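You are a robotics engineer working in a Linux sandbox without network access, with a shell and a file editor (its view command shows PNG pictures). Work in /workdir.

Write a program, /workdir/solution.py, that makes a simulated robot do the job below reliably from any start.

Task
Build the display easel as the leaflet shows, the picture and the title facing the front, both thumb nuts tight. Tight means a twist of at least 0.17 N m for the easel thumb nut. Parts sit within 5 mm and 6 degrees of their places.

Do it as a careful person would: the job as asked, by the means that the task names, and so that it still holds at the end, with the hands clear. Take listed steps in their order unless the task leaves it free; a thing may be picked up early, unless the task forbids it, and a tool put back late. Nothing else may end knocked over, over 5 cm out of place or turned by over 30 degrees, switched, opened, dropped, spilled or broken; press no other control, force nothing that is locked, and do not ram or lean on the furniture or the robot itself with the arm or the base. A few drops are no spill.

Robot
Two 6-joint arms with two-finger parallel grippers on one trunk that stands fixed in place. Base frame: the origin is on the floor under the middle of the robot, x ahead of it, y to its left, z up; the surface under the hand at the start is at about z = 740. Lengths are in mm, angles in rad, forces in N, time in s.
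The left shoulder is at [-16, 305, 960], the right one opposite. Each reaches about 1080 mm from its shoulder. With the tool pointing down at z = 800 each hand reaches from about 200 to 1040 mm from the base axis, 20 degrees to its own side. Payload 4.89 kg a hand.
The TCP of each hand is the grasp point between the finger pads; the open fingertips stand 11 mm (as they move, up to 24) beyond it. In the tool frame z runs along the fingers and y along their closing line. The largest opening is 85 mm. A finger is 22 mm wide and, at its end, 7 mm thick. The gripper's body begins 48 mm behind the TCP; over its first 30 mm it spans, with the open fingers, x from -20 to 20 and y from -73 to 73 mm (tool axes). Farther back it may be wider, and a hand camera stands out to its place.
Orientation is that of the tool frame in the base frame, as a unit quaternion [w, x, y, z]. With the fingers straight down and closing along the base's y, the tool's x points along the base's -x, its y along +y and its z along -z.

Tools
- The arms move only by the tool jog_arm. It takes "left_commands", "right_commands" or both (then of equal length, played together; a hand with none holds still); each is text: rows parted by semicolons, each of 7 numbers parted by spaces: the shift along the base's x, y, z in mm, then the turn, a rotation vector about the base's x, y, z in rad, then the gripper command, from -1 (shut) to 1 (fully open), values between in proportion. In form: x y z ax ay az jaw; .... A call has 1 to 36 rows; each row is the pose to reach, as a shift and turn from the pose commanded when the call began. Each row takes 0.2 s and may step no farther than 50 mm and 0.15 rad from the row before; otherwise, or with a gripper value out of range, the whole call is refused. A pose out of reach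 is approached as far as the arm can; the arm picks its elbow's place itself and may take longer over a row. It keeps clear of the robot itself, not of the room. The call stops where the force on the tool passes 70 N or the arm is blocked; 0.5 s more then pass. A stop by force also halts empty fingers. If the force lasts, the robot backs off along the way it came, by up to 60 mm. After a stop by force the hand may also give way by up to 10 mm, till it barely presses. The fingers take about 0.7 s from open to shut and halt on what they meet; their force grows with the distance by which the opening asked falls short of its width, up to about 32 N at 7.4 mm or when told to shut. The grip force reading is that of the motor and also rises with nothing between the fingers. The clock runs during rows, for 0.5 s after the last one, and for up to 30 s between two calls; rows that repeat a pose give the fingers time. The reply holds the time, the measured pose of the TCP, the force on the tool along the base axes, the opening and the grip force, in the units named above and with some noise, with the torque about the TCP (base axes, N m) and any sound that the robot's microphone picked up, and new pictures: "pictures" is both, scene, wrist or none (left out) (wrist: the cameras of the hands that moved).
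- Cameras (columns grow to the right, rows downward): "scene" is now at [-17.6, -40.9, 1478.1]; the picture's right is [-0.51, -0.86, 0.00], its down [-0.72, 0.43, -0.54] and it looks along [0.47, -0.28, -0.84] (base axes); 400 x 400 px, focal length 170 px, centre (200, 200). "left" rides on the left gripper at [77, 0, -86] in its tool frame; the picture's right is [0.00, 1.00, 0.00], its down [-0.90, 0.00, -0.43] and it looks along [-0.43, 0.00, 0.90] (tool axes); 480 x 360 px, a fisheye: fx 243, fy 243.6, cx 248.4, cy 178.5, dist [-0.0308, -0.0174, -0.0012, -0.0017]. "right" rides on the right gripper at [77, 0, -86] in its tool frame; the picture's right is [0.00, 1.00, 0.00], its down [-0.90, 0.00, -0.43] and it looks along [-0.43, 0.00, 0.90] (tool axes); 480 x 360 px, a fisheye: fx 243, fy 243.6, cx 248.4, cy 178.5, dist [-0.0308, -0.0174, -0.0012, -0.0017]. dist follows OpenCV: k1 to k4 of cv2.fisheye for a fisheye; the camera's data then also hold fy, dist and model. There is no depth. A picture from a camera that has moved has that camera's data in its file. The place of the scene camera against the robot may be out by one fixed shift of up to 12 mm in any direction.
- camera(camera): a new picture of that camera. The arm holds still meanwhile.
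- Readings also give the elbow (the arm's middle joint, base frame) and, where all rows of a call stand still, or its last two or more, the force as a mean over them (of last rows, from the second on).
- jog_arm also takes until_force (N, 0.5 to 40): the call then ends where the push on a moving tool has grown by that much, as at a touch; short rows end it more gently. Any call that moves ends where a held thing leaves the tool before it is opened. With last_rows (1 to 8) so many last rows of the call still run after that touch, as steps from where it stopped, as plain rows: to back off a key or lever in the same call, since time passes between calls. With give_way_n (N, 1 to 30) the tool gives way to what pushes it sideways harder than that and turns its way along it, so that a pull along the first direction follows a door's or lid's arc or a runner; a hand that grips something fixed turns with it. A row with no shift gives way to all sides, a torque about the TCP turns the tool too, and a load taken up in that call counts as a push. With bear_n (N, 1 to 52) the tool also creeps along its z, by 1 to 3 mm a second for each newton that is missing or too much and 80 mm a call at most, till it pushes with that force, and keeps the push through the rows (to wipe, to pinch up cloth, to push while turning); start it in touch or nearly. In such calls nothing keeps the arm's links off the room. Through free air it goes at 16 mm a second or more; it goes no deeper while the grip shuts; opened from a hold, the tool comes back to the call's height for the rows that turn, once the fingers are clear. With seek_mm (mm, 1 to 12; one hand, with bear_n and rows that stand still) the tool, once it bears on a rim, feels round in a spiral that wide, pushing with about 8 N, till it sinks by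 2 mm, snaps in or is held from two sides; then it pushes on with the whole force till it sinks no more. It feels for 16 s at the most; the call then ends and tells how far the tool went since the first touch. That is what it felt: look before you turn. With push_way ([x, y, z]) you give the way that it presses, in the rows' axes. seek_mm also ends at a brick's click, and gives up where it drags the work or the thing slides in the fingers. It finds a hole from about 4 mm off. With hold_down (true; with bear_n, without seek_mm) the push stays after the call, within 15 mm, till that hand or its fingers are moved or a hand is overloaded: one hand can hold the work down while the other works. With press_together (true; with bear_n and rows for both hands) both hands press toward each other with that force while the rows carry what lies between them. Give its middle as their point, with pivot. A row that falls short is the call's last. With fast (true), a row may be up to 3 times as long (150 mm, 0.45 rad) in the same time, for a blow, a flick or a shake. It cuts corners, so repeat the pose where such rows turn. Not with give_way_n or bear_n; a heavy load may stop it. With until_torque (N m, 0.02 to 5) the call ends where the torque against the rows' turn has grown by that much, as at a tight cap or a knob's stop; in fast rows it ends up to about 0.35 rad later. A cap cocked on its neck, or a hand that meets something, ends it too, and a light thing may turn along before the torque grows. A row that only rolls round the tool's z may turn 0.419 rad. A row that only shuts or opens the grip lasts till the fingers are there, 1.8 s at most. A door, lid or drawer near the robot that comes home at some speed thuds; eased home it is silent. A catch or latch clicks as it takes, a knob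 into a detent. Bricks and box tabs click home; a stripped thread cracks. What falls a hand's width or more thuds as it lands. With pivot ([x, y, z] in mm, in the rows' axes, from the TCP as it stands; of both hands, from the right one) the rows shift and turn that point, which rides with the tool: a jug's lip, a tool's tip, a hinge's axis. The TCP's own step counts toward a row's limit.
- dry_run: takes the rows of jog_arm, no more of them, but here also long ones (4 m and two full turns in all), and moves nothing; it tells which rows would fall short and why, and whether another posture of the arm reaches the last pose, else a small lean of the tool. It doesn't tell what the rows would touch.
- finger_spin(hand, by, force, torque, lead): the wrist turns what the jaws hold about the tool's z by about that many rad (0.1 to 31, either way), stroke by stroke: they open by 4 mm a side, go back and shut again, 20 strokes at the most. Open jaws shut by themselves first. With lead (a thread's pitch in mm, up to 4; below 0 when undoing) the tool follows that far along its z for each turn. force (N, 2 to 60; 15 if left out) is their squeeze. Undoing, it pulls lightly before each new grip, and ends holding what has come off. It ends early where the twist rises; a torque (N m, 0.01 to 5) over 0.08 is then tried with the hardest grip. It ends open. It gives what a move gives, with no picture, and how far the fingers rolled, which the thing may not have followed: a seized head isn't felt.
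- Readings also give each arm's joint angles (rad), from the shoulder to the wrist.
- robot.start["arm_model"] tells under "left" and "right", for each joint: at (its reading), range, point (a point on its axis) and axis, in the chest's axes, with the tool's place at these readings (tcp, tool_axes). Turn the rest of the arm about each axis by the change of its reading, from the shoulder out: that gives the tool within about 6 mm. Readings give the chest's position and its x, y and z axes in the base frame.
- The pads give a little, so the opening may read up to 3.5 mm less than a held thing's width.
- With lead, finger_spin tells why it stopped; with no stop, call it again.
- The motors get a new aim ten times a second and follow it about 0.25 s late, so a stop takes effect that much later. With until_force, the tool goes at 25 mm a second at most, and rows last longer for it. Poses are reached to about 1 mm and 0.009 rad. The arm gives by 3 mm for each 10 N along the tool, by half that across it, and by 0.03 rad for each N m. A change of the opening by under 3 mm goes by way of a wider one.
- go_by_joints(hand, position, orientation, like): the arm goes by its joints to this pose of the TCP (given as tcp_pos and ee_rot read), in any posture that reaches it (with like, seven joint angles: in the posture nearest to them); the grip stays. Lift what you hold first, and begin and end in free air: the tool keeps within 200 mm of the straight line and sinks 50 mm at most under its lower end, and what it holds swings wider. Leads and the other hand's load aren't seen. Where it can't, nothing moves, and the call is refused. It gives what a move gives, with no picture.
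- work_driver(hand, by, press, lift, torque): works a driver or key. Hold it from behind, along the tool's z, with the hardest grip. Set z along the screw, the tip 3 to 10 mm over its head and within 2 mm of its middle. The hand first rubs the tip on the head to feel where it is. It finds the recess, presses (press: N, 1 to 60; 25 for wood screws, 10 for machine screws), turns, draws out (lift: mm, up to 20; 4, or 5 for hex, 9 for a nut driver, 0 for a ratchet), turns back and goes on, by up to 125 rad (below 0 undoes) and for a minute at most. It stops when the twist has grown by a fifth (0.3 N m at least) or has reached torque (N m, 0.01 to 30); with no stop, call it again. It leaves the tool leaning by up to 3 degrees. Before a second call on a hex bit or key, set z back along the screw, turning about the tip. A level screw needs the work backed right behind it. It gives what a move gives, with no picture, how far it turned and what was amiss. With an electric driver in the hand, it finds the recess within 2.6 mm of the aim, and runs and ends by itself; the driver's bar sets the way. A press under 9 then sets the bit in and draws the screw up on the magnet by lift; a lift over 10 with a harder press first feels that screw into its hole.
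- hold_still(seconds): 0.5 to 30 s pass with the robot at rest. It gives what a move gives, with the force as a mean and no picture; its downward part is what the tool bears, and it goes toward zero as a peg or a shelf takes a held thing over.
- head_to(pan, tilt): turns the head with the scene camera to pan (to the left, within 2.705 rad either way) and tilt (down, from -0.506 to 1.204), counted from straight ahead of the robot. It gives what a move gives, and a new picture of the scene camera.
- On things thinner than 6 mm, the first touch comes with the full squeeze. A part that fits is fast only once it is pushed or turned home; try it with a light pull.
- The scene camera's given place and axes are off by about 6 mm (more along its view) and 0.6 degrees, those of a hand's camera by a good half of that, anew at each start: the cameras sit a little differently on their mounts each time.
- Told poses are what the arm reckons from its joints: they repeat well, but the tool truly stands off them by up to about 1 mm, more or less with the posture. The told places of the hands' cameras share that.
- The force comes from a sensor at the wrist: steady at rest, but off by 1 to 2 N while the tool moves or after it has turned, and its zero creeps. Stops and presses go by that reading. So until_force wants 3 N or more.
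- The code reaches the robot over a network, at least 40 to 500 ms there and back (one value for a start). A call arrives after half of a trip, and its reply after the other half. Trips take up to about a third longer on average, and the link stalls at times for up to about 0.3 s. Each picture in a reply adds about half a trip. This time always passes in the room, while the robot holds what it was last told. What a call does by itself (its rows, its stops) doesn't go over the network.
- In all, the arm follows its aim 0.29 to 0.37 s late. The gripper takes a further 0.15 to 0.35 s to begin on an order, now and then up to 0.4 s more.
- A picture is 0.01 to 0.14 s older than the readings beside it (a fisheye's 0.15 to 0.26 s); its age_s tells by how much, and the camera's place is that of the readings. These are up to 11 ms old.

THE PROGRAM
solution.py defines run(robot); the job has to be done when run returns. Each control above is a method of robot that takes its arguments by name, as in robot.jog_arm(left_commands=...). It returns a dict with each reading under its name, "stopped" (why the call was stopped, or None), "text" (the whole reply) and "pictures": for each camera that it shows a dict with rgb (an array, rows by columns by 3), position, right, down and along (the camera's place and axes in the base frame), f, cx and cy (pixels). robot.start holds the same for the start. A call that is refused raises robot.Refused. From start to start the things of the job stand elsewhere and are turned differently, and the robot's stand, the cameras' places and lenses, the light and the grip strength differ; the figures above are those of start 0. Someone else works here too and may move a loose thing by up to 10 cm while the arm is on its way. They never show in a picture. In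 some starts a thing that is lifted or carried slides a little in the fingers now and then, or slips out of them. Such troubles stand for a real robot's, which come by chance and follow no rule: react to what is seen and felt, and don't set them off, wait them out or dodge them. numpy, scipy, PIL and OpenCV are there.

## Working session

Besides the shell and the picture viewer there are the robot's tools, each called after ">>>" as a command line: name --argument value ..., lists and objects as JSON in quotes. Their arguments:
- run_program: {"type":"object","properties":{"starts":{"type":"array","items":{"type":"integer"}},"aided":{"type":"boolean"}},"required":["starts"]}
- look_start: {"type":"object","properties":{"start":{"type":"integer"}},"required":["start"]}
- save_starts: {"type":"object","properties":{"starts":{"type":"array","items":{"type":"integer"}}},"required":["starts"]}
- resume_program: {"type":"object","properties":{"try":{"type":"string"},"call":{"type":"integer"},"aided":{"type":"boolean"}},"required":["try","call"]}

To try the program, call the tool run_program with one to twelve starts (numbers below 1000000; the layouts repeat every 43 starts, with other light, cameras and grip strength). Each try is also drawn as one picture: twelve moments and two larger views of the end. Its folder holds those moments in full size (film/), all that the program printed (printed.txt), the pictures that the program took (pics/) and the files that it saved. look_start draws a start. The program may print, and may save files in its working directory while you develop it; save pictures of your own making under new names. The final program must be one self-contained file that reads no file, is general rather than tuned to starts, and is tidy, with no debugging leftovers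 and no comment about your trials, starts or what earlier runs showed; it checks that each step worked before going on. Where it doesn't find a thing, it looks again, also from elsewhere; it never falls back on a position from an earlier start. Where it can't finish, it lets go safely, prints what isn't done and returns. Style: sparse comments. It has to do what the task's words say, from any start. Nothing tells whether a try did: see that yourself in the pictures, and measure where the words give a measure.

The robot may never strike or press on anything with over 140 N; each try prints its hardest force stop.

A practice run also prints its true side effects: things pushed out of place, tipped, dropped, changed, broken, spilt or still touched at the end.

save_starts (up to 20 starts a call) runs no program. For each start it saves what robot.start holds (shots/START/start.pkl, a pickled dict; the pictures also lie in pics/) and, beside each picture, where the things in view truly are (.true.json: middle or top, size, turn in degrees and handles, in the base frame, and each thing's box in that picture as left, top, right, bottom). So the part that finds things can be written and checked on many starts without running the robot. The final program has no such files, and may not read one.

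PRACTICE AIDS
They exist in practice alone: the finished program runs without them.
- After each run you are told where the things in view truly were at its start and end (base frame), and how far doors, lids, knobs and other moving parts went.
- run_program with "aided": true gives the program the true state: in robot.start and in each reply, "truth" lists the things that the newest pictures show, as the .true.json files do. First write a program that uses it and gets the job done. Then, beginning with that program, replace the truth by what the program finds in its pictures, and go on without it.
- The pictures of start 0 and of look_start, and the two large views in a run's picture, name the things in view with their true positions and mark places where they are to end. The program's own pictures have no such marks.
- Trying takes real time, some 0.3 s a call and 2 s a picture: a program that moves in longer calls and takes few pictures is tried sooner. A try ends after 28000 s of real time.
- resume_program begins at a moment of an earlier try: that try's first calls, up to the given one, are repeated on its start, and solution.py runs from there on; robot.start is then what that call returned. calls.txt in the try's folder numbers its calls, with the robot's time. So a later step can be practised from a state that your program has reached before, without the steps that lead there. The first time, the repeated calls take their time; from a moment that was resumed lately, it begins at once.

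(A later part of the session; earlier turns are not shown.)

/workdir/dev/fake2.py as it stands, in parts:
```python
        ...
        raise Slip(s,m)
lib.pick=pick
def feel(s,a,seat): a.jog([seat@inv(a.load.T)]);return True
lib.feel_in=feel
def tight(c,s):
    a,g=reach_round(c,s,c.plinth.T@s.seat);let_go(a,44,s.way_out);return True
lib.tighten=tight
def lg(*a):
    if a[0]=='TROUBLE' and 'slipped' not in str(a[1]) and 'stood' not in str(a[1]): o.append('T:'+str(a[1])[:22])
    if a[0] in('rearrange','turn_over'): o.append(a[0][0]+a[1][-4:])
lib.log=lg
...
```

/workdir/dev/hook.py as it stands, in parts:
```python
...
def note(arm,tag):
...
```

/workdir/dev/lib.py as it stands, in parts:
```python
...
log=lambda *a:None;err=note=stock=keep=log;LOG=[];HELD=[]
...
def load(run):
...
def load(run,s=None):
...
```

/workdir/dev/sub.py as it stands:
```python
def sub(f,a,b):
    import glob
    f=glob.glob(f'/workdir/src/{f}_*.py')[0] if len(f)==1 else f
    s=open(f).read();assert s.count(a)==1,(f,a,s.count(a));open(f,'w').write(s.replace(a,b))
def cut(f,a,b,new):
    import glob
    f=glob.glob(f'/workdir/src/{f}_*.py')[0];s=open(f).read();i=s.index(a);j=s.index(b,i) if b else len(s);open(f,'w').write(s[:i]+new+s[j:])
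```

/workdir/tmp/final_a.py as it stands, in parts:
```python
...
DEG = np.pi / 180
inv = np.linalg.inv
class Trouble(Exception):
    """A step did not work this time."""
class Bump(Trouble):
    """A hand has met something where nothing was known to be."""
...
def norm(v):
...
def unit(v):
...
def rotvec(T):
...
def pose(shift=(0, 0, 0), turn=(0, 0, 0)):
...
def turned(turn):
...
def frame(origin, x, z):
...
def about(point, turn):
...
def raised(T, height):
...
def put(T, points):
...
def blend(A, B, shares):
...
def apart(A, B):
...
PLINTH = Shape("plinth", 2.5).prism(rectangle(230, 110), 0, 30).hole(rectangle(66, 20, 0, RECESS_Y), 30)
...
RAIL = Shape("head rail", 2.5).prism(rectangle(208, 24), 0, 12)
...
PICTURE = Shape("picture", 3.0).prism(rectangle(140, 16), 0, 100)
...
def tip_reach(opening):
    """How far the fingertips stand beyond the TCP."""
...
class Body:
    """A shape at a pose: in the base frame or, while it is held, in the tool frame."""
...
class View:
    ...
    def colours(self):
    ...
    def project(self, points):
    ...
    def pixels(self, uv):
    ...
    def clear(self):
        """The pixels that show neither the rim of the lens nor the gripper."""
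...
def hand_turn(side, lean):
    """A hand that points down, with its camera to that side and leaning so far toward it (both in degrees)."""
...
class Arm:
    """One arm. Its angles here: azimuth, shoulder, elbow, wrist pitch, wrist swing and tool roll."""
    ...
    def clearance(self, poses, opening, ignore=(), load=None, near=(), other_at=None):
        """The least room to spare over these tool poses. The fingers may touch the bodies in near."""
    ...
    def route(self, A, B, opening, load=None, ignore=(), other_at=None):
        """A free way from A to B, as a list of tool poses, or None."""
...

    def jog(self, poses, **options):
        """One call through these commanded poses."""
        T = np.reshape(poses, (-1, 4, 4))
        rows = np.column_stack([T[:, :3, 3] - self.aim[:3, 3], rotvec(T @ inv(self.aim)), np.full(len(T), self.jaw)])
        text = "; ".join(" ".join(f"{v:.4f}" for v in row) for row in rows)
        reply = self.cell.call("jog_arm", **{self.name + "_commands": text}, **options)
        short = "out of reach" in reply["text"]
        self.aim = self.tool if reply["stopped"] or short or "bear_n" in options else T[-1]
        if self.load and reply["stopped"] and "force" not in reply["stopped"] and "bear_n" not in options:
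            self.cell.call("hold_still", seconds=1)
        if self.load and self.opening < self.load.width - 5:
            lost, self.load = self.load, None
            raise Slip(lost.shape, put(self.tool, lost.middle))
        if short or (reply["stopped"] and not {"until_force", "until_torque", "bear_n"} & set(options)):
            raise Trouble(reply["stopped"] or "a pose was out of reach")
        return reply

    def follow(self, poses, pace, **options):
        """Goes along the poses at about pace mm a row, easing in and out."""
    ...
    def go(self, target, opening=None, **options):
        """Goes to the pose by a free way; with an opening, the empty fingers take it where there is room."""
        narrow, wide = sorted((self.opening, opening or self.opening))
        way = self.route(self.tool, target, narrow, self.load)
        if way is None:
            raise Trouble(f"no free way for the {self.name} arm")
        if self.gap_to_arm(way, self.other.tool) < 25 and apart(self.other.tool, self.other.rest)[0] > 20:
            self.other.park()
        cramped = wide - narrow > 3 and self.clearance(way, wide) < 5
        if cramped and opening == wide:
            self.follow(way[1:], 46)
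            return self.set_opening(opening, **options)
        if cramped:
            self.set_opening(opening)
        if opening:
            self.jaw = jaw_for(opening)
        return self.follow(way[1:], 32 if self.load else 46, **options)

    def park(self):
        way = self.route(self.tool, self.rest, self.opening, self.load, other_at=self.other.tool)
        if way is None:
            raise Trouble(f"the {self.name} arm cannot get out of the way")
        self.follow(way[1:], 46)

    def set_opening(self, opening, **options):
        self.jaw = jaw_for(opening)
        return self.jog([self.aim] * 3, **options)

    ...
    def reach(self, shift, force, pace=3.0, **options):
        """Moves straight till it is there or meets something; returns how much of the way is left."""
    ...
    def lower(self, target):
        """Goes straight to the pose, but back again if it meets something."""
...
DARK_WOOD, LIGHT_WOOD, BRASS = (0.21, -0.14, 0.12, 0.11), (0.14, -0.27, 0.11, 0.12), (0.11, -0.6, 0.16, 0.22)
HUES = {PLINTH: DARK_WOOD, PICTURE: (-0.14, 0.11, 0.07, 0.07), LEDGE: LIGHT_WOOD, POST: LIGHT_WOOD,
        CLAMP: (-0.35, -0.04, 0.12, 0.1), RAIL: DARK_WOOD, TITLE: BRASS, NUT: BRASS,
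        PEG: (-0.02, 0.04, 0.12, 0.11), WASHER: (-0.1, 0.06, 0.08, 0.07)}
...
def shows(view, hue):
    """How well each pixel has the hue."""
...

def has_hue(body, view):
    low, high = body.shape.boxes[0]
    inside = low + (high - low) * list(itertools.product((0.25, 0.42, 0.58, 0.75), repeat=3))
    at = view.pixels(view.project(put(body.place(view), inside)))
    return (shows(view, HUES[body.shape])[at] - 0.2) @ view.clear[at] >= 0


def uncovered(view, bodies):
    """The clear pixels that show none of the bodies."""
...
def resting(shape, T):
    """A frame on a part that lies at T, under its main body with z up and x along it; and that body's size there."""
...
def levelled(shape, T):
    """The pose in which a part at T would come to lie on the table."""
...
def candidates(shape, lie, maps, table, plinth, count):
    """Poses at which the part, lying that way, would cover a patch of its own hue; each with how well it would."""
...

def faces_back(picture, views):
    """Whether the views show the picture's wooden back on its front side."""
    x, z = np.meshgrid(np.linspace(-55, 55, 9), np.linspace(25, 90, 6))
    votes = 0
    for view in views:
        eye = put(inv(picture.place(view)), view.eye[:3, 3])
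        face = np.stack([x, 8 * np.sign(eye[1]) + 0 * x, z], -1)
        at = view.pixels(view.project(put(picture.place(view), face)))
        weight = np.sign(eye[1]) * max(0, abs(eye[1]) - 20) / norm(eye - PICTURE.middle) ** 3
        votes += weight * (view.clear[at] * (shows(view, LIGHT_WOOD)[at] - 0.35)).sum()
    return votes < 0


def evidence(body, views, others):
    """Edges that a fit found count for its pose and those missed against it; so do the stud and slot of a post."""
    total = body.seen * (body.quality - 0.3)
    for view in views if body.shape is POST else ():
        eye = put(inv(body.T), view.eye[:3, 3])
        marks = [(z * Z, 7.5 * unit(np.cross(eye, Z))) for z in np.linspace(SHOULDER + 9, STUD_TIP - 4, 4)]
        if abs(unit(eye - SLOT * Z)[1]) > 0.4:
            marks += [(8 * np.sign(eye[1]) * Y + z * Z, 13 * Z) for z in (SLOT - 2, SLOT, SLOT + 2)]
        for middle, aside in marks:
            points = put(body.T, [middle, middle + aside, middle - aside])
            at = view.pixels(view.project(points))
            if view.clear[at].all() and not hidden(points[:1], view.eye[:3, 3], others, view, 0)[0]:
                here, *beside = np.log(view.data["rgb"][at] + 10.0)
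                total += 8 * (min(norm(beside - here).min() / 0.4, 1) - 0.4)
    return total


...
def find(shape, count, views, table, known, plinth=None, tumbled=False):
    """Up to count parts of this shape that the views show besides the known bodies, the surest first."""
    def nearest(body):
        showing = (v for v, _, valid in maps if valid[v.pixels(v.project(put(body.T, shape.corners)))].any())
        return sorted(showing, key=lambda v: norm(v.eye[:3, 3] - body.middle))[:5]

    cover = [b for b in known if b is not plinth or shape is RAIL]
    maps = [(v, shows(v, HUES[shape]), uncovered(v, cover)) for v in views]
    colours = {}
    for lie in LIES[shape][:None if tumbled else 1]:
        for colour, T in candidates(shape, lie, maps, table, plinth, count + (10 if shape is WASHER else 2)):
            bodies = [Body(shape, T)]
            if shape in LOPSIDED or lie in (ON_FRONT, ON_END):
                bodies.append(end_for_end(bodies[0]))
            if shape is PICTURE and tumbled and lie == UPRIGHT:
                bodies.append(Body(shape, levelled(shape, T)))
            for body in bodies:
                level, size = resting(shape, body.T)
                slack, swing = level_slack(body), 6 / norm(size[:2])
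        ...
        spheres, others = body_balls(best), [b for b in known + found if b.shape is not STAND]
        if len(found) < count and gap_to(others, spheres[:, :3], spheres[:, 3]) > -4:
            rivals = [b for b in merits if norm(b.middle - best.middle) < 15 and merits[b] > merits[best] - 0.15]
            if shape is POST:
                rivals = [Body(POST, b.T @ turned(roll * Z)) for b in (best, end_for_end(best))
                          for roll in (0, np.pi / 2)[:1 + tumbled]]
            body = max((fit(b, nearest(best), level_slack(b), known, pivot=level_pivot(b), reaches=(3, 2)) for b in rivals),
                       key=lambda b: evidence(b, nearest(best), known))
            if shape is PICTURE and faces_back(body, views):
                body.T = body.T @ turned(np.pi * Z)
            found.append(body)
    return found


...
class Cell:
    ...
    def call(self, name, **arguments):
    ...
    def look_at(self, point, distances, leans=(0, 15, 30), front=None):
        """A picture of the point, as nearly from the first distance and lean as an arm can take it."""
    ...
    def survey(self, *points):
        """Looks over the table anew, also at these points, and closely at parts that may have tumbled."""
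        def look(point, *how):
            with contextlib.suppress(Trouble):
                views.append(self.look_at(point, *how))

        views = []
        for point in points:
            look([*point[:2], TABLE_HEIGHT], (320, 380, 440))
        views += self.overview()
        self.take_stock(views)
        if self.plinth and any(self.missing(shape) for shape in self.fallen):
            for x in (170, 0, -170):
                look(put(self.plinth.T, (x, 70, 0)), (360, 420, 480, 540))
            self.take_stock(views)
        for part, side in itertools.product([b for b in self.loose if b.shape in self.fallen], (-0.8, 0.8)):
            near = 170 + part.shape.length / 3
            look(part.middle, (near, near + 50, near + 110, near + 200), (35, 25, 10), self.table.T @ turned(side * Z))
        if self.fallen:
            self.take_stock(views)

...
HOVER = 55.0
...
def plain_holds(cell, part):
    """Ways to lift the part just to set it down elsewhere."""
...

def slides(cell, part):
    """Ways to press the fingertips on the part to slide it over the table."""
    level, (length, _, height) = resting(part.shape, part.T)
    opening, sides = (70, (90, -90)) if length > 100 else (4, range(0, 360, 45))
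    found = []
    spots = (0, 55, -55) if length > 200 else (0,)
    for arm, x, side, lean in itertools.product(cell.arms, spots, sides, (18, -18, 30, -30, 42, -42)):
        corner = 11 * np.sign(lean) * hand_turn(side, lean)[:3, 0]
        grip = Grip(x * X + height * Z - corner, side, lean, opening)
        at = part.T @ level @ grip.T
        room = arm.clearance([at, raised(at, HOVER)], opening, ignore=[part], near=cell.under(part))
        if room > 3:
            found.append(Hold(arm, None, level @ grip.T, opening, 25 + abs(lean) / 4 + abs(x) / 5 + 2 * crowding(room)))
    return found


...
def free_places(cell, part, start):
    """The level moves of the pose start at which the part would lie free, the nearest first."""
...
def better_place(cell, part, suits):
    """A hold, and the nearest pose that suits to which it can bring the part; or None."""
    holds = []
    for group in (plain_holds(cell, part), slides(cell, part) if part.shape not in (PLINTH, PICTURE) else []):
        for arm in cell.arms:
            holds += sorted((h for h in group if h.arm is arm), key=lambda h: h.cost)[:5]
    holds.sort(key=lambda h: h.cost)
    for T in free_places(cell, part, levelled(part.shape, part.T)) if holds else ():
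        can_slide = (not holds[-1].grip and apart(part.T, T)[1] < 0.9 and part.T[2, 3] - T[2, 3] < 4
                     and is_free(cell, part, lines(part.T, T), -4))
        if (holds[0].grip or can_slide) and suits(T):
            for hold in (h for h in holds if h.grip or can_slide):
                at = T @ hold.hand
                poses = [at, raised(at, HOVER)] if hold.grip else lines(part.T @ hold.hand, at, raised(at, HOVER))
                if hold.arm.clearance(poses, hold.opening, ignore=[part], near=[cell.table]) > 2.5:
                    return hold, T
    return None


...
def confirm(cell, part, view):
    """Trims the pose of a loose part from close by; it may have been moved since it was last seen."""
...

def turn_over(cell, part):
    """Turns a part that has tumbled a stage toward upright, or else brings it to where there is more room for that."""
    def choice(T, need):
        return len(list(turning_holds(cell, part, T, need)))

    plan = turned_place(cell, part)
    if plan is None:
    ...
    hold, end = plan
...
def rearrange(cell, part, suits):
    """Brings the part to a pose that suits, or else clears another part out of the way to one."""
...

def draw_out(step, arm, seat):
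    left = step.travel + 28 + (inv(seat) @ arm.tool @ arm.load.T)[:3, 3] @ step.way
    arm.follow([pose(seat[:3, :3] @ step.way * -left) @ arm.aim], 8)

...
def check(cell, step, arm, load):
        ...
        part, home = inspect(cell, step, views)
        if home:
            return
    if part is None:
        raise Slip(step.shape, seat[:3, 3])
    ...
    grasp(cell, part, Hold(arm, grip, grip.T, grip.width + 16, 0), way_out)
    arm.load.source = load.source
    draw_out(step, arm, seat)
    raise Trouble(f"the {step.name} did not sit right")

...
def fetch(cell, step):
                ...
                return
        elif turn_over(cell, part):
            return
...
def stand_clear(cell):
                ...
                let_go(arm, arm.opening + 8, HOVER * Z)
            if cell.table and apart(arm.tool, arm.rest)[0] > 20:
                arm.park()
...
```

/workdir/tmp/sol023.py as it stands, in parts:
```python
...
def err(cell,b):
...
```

View /workdir/tmp/a.png

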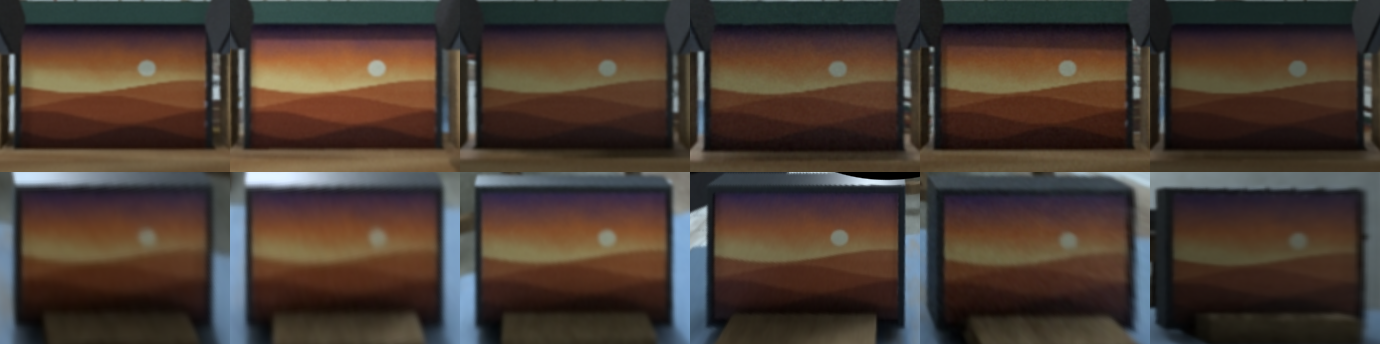

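```bash
cd /workdir/dev; cp -r ../src ../tmp/src025; python3 - <<'E'
from sub import *
# finding
sub('e','''def has_hue(body, view):''','''def lies_flat(shape, T):
    return shape is PICTURE and abs(T[2, 1]) > 0.7


def top_hue(shape, T):
    return PICTURE_FACES if lies_flat(shape, T) else HUES[shape]


def has_hue(body, view):''')
sub('e',"shows(view, HUES[body.shape])[at]","shows(view, top_hue(body.shape, body.T))[at]")
sub('e',"HUES = {PLINTH","PICTURE_FACES = (0.33, -0.2, 0.33, 0.45)\nHUES = {PLINTH")
cut('e',"def faces_back(","def evidence(",'''def right_way(picture, views):
    """The half turns that make the picture's pose agree with the views: its back is wood and its sky is light."""
    x, z = np.meshgrid(np.linspace(-55, 55, 9), np.linspace(20, 80, 6))
    wood, sky = 0, dict.fromkeys((1, -1), 1e-6 * picture.T[:3, 2] @ (Z - Y / 2))
    for view in views:
        eye = put(inv(picture.T), view.eye[:3, 3])
        side = 1 if eye[1] > 0 else -1
        at = view.pixels(view.project(put(picture.T, np.stack([x, 8 * side + 0 * x, z], -1))))
        weights = view.clear[at] * max(0, abs(eye[1]) - 20) / norm(eye - PICTURE.middle) ** 3
        wood += side * (weights * (shows(view, LIGHT_WOOD)[at] - 0.35)).sum()
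        sky[side] += (weights * view.clear[at][::-1] * np.sign(z - 50) * np.log(view.colours[at][..., 1] + 6)).sum()
    front = 1 if wood < 0 else -1
    return about(PICTURE.middle, np.pi * Z * (front > 0)) @ about(PICTURE.middle, np.pi * Y * (sky[front] < 0))


''')
sub('e','''            if shape is PICTURE and faces_back(body, views):
                body.T = body.T @ turned(np.pi * Z)''','''            if shape is PICTURE:
                body.T = body.T @ right_way(body, views)''')
sub('e',"showing = (v for v, _, valid in maps if","showing = (v for v, valid in masks if")
sub('e','''    cover = [b for b in known if b is not plinth or shape is RAIL]
    maps = [(v, shows(v, HUES[shape]), uncovered(v, cover)) for v in views]
''','''    cover = [b for b in known if b is not plinth or shape in (RAIL, PICTURE)]
    masks = [(v, uncovered(v, cover)) for v in views]
''')
sub('e','''        for colour, T in candidates(''','''        maps = [(v, shows(v, top_hue(shape, turned(np.multiply(lie, DEG)))), valid) for v, valid in masks]
        for colour, T in candidates(''')
sub('f','''        if self.fallen:
            self.take_stock''','''            if part.shape is PICTURE and not lies_flat(PICTURE, part.T):
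                look(part.middle + 110 * side * part.T[:3, 1], (260, 320, 400))
        if self.fallen:
            self.take_stock''')
# motion
sub('d','''    def jog(self, poses, **options):
        """One call through these commanded poses."""
        T = np.reshape(poses, (-1, 4, 4))
        rows = np.column_stack([T[:, :3, 3] - self.aim[:3, 3], rotvec(T @ inv(self.aim)), np.full(len(T), self.jaw)])
        text = "; ".join(" ".join(f"{v:.4f}" for v in row) for row in rows)
        reply = self.cell.call("jog_arm", **{self.name + "_commands": text}, **options)
''','''    def commands(self, T):
        rows = np.column_stack([T[:, :3, 3] - self.aim[:3, 3], rotvec(T @ inv(self.aim)), np.full(len(T), self.jaw)])
        return {self.name + "_commands": "; ".join(" ".join(f"{v:.4f}" for v in row) for row in rows)}

    def jog(self, poses, **options):
        """One call through these commanded poses."""
        T = np.reshape(poses, (-1, 4, 4))
        reply = self.cell.call("jog_arm", **self.commands(T), **options)
''')
cut('d',"    def park(self):","    def set_opening(",'''    def go_past(self, target):
        """Goes to the pose while the other arm stays where it is."""
        way = self.route(self.tool, target, self.opening, self.load, other_at=self.other.tool)
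        if way is None:
            raise Trouble(f"no free way for the {self.name} arm past the other")
        self.follow(way[1:], 46)

    def park(self):
        if apart(self.tool, self.rest)[0] > 20:
            self.go_past(self.rest)

''')
sub('d'," < 25 and apart(self.other.tool, self.other.rest)[0] > 20:"," < 25:")
sub('y',"if cell.table and apart(arm.tool, arm.rest)[0] > 20:","if cell.table:")
# planning
sub('g','''def slides(cell, part):''','''def raisings(cell, part, T):
    """Ways to stand the picture up from lying at T: both hands' poses at its edges, in its frame, and its way."""
    def free(poses, hands, load):
        return all(arm.clearance(P @ hand, 0, [part], load and Body(PICTURE, inv(hand)), [cell.table], P @ other) > 1.5
                   for P in poses for arm, hand, other in zip(cell.arms, hands, hands[::-1]))

    for top, lean, sides in itertools.product((Z, X, -X, -Z), (35, 50, 15), ((1, -1), (-1, 1))):
        pivot = frame(PICTURE.middle + 8 * top, top, resting(PICTURE, T)[0][:3, 2])
        half = np.ptp(PICTURE.vertices @ pivot[:3, 1]) / 2
        hands = [pivot @ pose((0, side * half, 2.5), lean * DEG * Y) @ hand_turn(90 * side, 16)
                 @ pose((11, 0, -tip_reach(0))) for side in sides]
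        if free([T, raised(T, HOVER)], spread(hands, 8), None):
            upright = levelled(PICTURE, levelled(PICTURE, T) @ pivot @ turned(-np.pi / 2 * Y) @ inv(pivot))
            for end in itertools.islice(free_places(cell, part, upright), 0, 60, 6):
                way = [T, raised(T, 80), raised(end, 35), end]
                if free(blend(*way[1:3], np.linspace(1, 0, 7)), hands, True) and free([end], spread(hands, 12), None):
                    yield hands, way


def spread(hands, by):
    out = by * unit(hands[0][:3, 3] - hands[1][:3, 3])
    return [pose(out) @ hands[0], pose(-out) @ hands[1]]


def slides(cell, part):''')
sub('g','''    for group in (plain_holds(cell, part), slides(cell, part) if part.shape not in (PLINTH, PICTURE) else []):''',
'''    may_slide = part.shape not in (PLINTH, PICTURE) or lies_flat(part.shape, part.T)
    for group in (plain_holds(cell, part), slides(cell, part) if may_slide else []):''')
# handling
sub('h','''def turn_over(cell, part):''','''def carry_between(cell, start, end, rows, **options):
    """Moves both hands as one, so that what is between them goes from start to end."""
    way = blend(start, end, np.sin(np.linspace(0, np.pi / 2, rows)) ** 2) @ inv(start)
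    right, left = (arm.commands(way @ arm.aim) for arm in cell.arms)
    stopped = cell.call("jog_arm", **right, **left, **options)["stopped"]
    for arm in cell.arms:
        arm.aim = arm.tool if stopped else way[-1] @ arm.aim
        note(arm, 'both')  #D
    if stopped and not options:
        raise Bump(stopped)


def stand_up(cell, part):
    """Stands up the picture, which is too wide for one hand when it lies flat, between the fingertips of both."""
    confirm(cell, part, cell.look_at(part.middle, (210, 260, 320)))
    hands, way = next(raisings(cell, part, part.T), (None, None))
    if hands is None:
        return rearrange(cell, part, lambda T: any(raisings(cell, part, T)))
    log('stand_up', part.middle, part.T[2, :3], way[-1][2, :3], err(cell, part))  #D
    (first, second), beside = cell.arms, [part.T @ hand for hand in spread(hands, 8)]
    second.set_opening(0)
    first.go(raised(beside[0], HOVER), 0.1)
    second.go_past(raised(beside[1], HOVER))
    for arm, at in zip(cell.arms, beside):
        arm.lower(at)
    across = unit(beside[1][:3, 3] - beside[0][:3, 3])
    try:
        first.reach(10 * across, 6, 1)
        if second.reach(-18 * across, 7, 0.6) < 2:
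            raise Bump("the hands missed the picture")
        second.follow([pose(-2.5 * across) @ second.aim], 1)
        carry_between(cell, *way[:2], 14)
        carry_between(cell, *way[1:3], 34)
        carry_between(cell, way[2], raised(way[3], -3), 30, until_force=5)
    finally:
        for arm, at in zip(cell.arms, spread([first.aim, second.aim], 12)):
            arm.follow([at], 3)
        for arm in cell.arms:
            arm.follow([raised(arm.aim, 70)], 16)
    part.T = way[-1]
    cell.survey(part.middle)
    return True


def turn_over(cell, part):''')
sub('i',"        elif turn_over(cell, part):","        elif (stand_up if lies_flat(part.shape, part.T) else turn_over)(cell, part):")
sub('i','''        if home:
            return
''','''        flip = right_way(part, views) if part and step.shape is PICTURE else np.eye(4)
        if home and np.allclose(flip, np.eye(4)):
            return
''')
sub('i','''    arm.load.source = load.source
    draw_out(step, arm, seat)
''','''    draw_out(step, arm, seat)
    arm.load.T, arm.load.source = arm.load.T @ flip, load.source @ flip
''')
sub('fake2.py',"lib.pick=pick","""lib.pick=pick
def both(c,A,B,n,**k):
    for a in c.arms: a.jog([B@inv(A)@a.aim])
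lib.carry_between=both;_reach=Arm.reach;Arm.reach=lambda a,s,f,p=3,**k:_reach(a,s/2,f)+3 if f==7 else _reach(a,s,f)""")
sub('fake2.py',"'turn_over'):","'turn_over'):");sub('fake2.py',"def lg(*a):","def lg(*a):\n    if a[0]=='stand_up': o.append('S')")
E
(timeout 500 python3 fake2.py 'range(100,115)' picture > ../tmp/o1 2>&1 &) ; timeout 500 python3 fake2.py 'range(115,130)' picture > ../tmp/o2 2>&1; sleep 5; cat ../tmp/o1 ../tmp/o2
```

```text
100:6s 101:6s 102:26s 103:14s 104:5s 105:6s 106:14s 107:5s 108:8s 109:6s 110:5s 111:10s 112:6s 113:7s 114:6s 115:8s 116:24s 117:13s 118:6s 119:7s 120:7s 121:4s 122:7s 123:6s 124:6s 125:7s 126:9s 127:8s 128:8s 129:13s 
```

```bash
cd /workdir; ls; ls src dev tmp runs | head -150; wc -l src/*; cat tmp/cfg.py; cat dev/build.sh
```

```text
dev
pics
runs
shots
solution.py
src
start0
tmp
dev:
ba.py
base0.py
build.sh
calls.py
cam.py
dabf.py
dims.py
e1.py
fake.py
fake2.py
grip.py
hook.py
layouts.py
lg
lib.py
mont.py
q.py
rep.py
slides.py
slips.py
sub.py
t1.py
t_cal.py
t_col.py
t_find.py
t_held.py
t_stock.py
t_table.py
t_turn.py
table.py
tw.py
v1.py
v2.py
v3.py
v4.py
v5.py
v6.py
v7.py
why.py
x1.py
x2.py
x3.py
x4.py

runs:
002_start1
005_start0
006_start17
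007_start17
008_start17
009_start17
010_start24
011_start24
012_start24
013_start24
014_start24
015_start24
016_start24
017_start24
018_start3
018_start8
019_start12
019_start16
019_start27
019_start3
019_start38
019_start8
020_start12
020_start16
020_start27
020_start3
020_start38
020_start8
021_start1
021_start17
021_start22
021_start30
021_start39
021_start4
021_start41
021_start9
022_start10
022_start13
022_start30
022_start41
022_start5
022_start6
022_start9
023_start10
023_start13
023_start30
023_start41
023_start5
023_start6
023_start9
024_start41
025_start100
025_start101
025_start104
025_start105
025_start106
025_start107
025_start109
025_start111
025_start112
025_start114
025_start115
025_start117

src:
a_geometry.py
b_shapes.py
c_vision.py
d_motion.py
e_find.py
f_cell.py
g_plan.py
h_hand.py
i_build.py
y_run.py

tmp:
a.png
a.py
b.png
ba17.pkl
cfg.py
f0
f1
final_a.py
gripE.pkl
lay0.png
lay1.png
lay2.png
lay3.png
o1
o2
sol023.py
src020
src025
src_019
tables.pkl
v.py
   105 src/a_geometry.py
   120 src/b_shapes.py
   285 src/c_vision.py
   318 src/d_motion.py
   324 src/e_find.py
   162 src/f_cell.py
   272 src/g_plan.py
   236 src/h_hand.py
   360 src/i_build.py
    64 src/y_run.py
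  2246 total
import os
RESUME=None;LAST=13;CAP=1900
DROPS={}
#!/bin/bash
# usage: build.sh final | build.sh [extra dev files...]
cd /workdir
python3 - "$@" <<'P'
import glob,sys
final=sys.argv[1:]==['final']
parts=[open(f).read().strip('\n') for f in sorted(glob.glob('src/[a-z]_*.py'))+([] if final else sys.argv[1:])]
text='\n\n\n'.join(parts)+'\n'
if final: text=''.join(l for l in text.splitlines(True) if not l.rstrip().endswith('#D'))
open('solution.py','w').write(text)
P
python3 -m py_compile solution.py && wc -l solution.py; rm -rf __pycache__
```

```bash
cd /workdir; cat dev/x3.py; cat dev/hook.py; cat dev/t_stock.py
```

```text
_run=run;_clear=stand_clear
def stand_clear(cell):
    keep(cell,14,'end');_clear(cell)
def run(robot):
  try:
    if not RESUME: return _run(robot)
    cell=Cell(robot);first=RESUME[1];restore(cell,pickle.load(open(RESUME[0]+'/log.pkl','rb'))[2][first])
    for k,(name,job) in list(enumerate(jobs_for(cell)[2:]))[first:LAST+1]:
        keep(cell,k,name);persist(cell,name,job)
    stand_clear(cell)
  except Stuck as e: log('GIVE UP',e)
  finally:
    SF.seek(0);pickle.dump((robot.start,[l or pickle.load(SF) for l in LOG],STATES,HELD),open('log.pkl','wb'));os.remove('stream.pkl')
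START=int(os.getcwd().split('start')[1].split('_')[0]);DROP=list(DROPS.get(START,()));_pick=pick;DR=np.random.default_rng(START)
def pick(cell,part,hold):
    _pick(cell,part,hold);a=hold.arm
    if part.shape in DROP and hold.grip in part.shape.grips:
        DROP.remove(part.shape);w=a.load.width
        T=raised(a.aim,DR.uniform(20,110))@turned(DR.normal(0,.25,3)*[1,.5,0])
        with contextlib.suppress(Trouble): a.go(T)
        p=put(a.tool,a.load.middle);a.load=None;a.set_opening(w+25);log('FORCED',part.shape.name,p);raise Slip(part.shape,p)
if DROP: tighten=lambda *a:True
import pickle
np.set_printoptions(suppress=True,precision=1,linewidth=160)
NAMES={'weighted easel plinth':PLINTH,'easel post':POST,'tusk peg':PEG,'thick washer':WASHER,'wide picture ledge':LEDGE,'display picture':PICTURE,'clamp bar':CLAMP,'head rail':RAIL,'sloped title block':TITLE,'easel thumb nut':NUT,'grooved picture block':STAND}
def truth_bodies(T):
    B=[]
    for t in T:
        s=NAMES.get(t['name'])
        if s is None: continue
        R=turned(Z*t['yaw']*DEG)
        if s is POST and t['tilt']>45: R=R@turned(-X*np.pi/2)
        B.append(Body(s,pose(t['centre'])@R@pose(-s.middle)))
    return B
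SF=open('stream.pkl','w+b');LOG=[];STATES={};LF=open('log.txt','w')
def log(*a): print(*a,file=LF,flush=True)
_call=Cell.call
def call(self,name,**kw):
    if self.reading['time_s']>CAP: raise SystemExit('time cap')
    r=_call(self,name,**kw);LOG.append(None);pickle.dump((name,kw,r),SF);return r
Cell.call=call
def err(cell,b):
    c=[t for t in cell.reading.get('truth') or [] if NAMES.get(t['name']) is b.shape]
    if not c: return ''
    t=min(c,key=lambda t:norm(t['centre']-b.middle))
    return f"true{b.T[:3,:3].T@(t['centre']-b.middle)} y{wrap(t['yaw']-heading(b.T)/DEG,180):.0f} t{t['tilt']}"
def note(arm,tag):
    r=arm.cell.reading;log(' '+tag,'#%d'%len(LOG),arm.name[0],arm.tool[:3,3],'w',arm.opening,'F',r[arm.name+'_ft_force'],'M',r[arm.name+'_moment'],*[l.replace("the force on the tool changed by as much as was asked; the commanded pose now lies on the row's line, as far along as the tool got",'touch') for l in r['text'].split('\n') if not l.startswith(('left_','right_','left j','right j','chest','head','time'))])
HELD=[]
def keep(cell,k,name=''):
    log('==',k,name,'call',len(LOG),'t',cell.reading['time_s'])
    STATES[k]=dict(call=len(LOG),site=cell.site,table=cell.table.T,leaflet=cell.leaflet.T,loose=[(b.shape.name,b.T) for b in cell.loose],built=[(b.shape.name,b.T) for b in cell.built],arms=[(a.aim,a.jaw,a.camera.mount,a.camera.gain) for a in cell.arms])
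def restore(cell,s):
    by={x.name:x for x in NAMES.values()}
    cell.furnish(Body(TABLE,s['table']),Body(LEAFLET,s['leaflet']))
    cell.loose=[Body(by[n],T) for n,T in s['loose']];cell.built=[Body(by[n],T) for n,T in s['built']];cell.plinth=cell.built[0];cell.site=s['site']
    for a,v in zip(cell.arms,s['arms']): a.aim,a.jaw,a.camera.mount,a.camera.gain=v
    LOG.extend([('old',{},{})]*s['call'])
def stock(cell):
    B=truth_bodies(cell.reading.get('truth') or []);K=cell.loose+cell.built
    ok=lambda f,b: f.shape is b.shape and norm(f.middle-b.middle)<6 and (f.shape in(WASHER,NUT,STAND) or min(apart(f.T@S,b.T)[1] for S in f.shape.likenesses)<.15)
    return len(K),'MISS',[b.shape.name for b in B if not any(ok(f,b) for f in K)],'FALSE',[(f.shape.name,f.middle) for f in K if B and not any(ok(f,b) for b in B)]
import os
log('cwd',os.getcwd())
from lib import *
from ba import truth_bodies
from layouts import things
import time
for run,s in eval(sys.argv[1]):
    L,V,S,H=load(run,s);k0=S[0]['call'] if -1 not in S else S[-1]['call'];c=cell_at(run,s,k0);t=time.time();c.loose=[];c.built=[]
    c.take_stock([v for k,v in V.items() if isinstance(k,str) or k<=k0][:8]);B=truth_bodies(things(s%43));K=c.loose+c.built
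    ok=lambda f,b: f.shape is b.shape and norm(f.middle-b.middle)<3 and (f.shape in(WASHER,NUT,STAND) or min(apart(f.T@S,b.T)[1] for S in f.shape.likenesses)<.1)
    print(s,len(K),[b.shape.name for b in B if not any(ok(f,b) for f in K)],'%.0fs'%(time.time()-t),end='; ')
```

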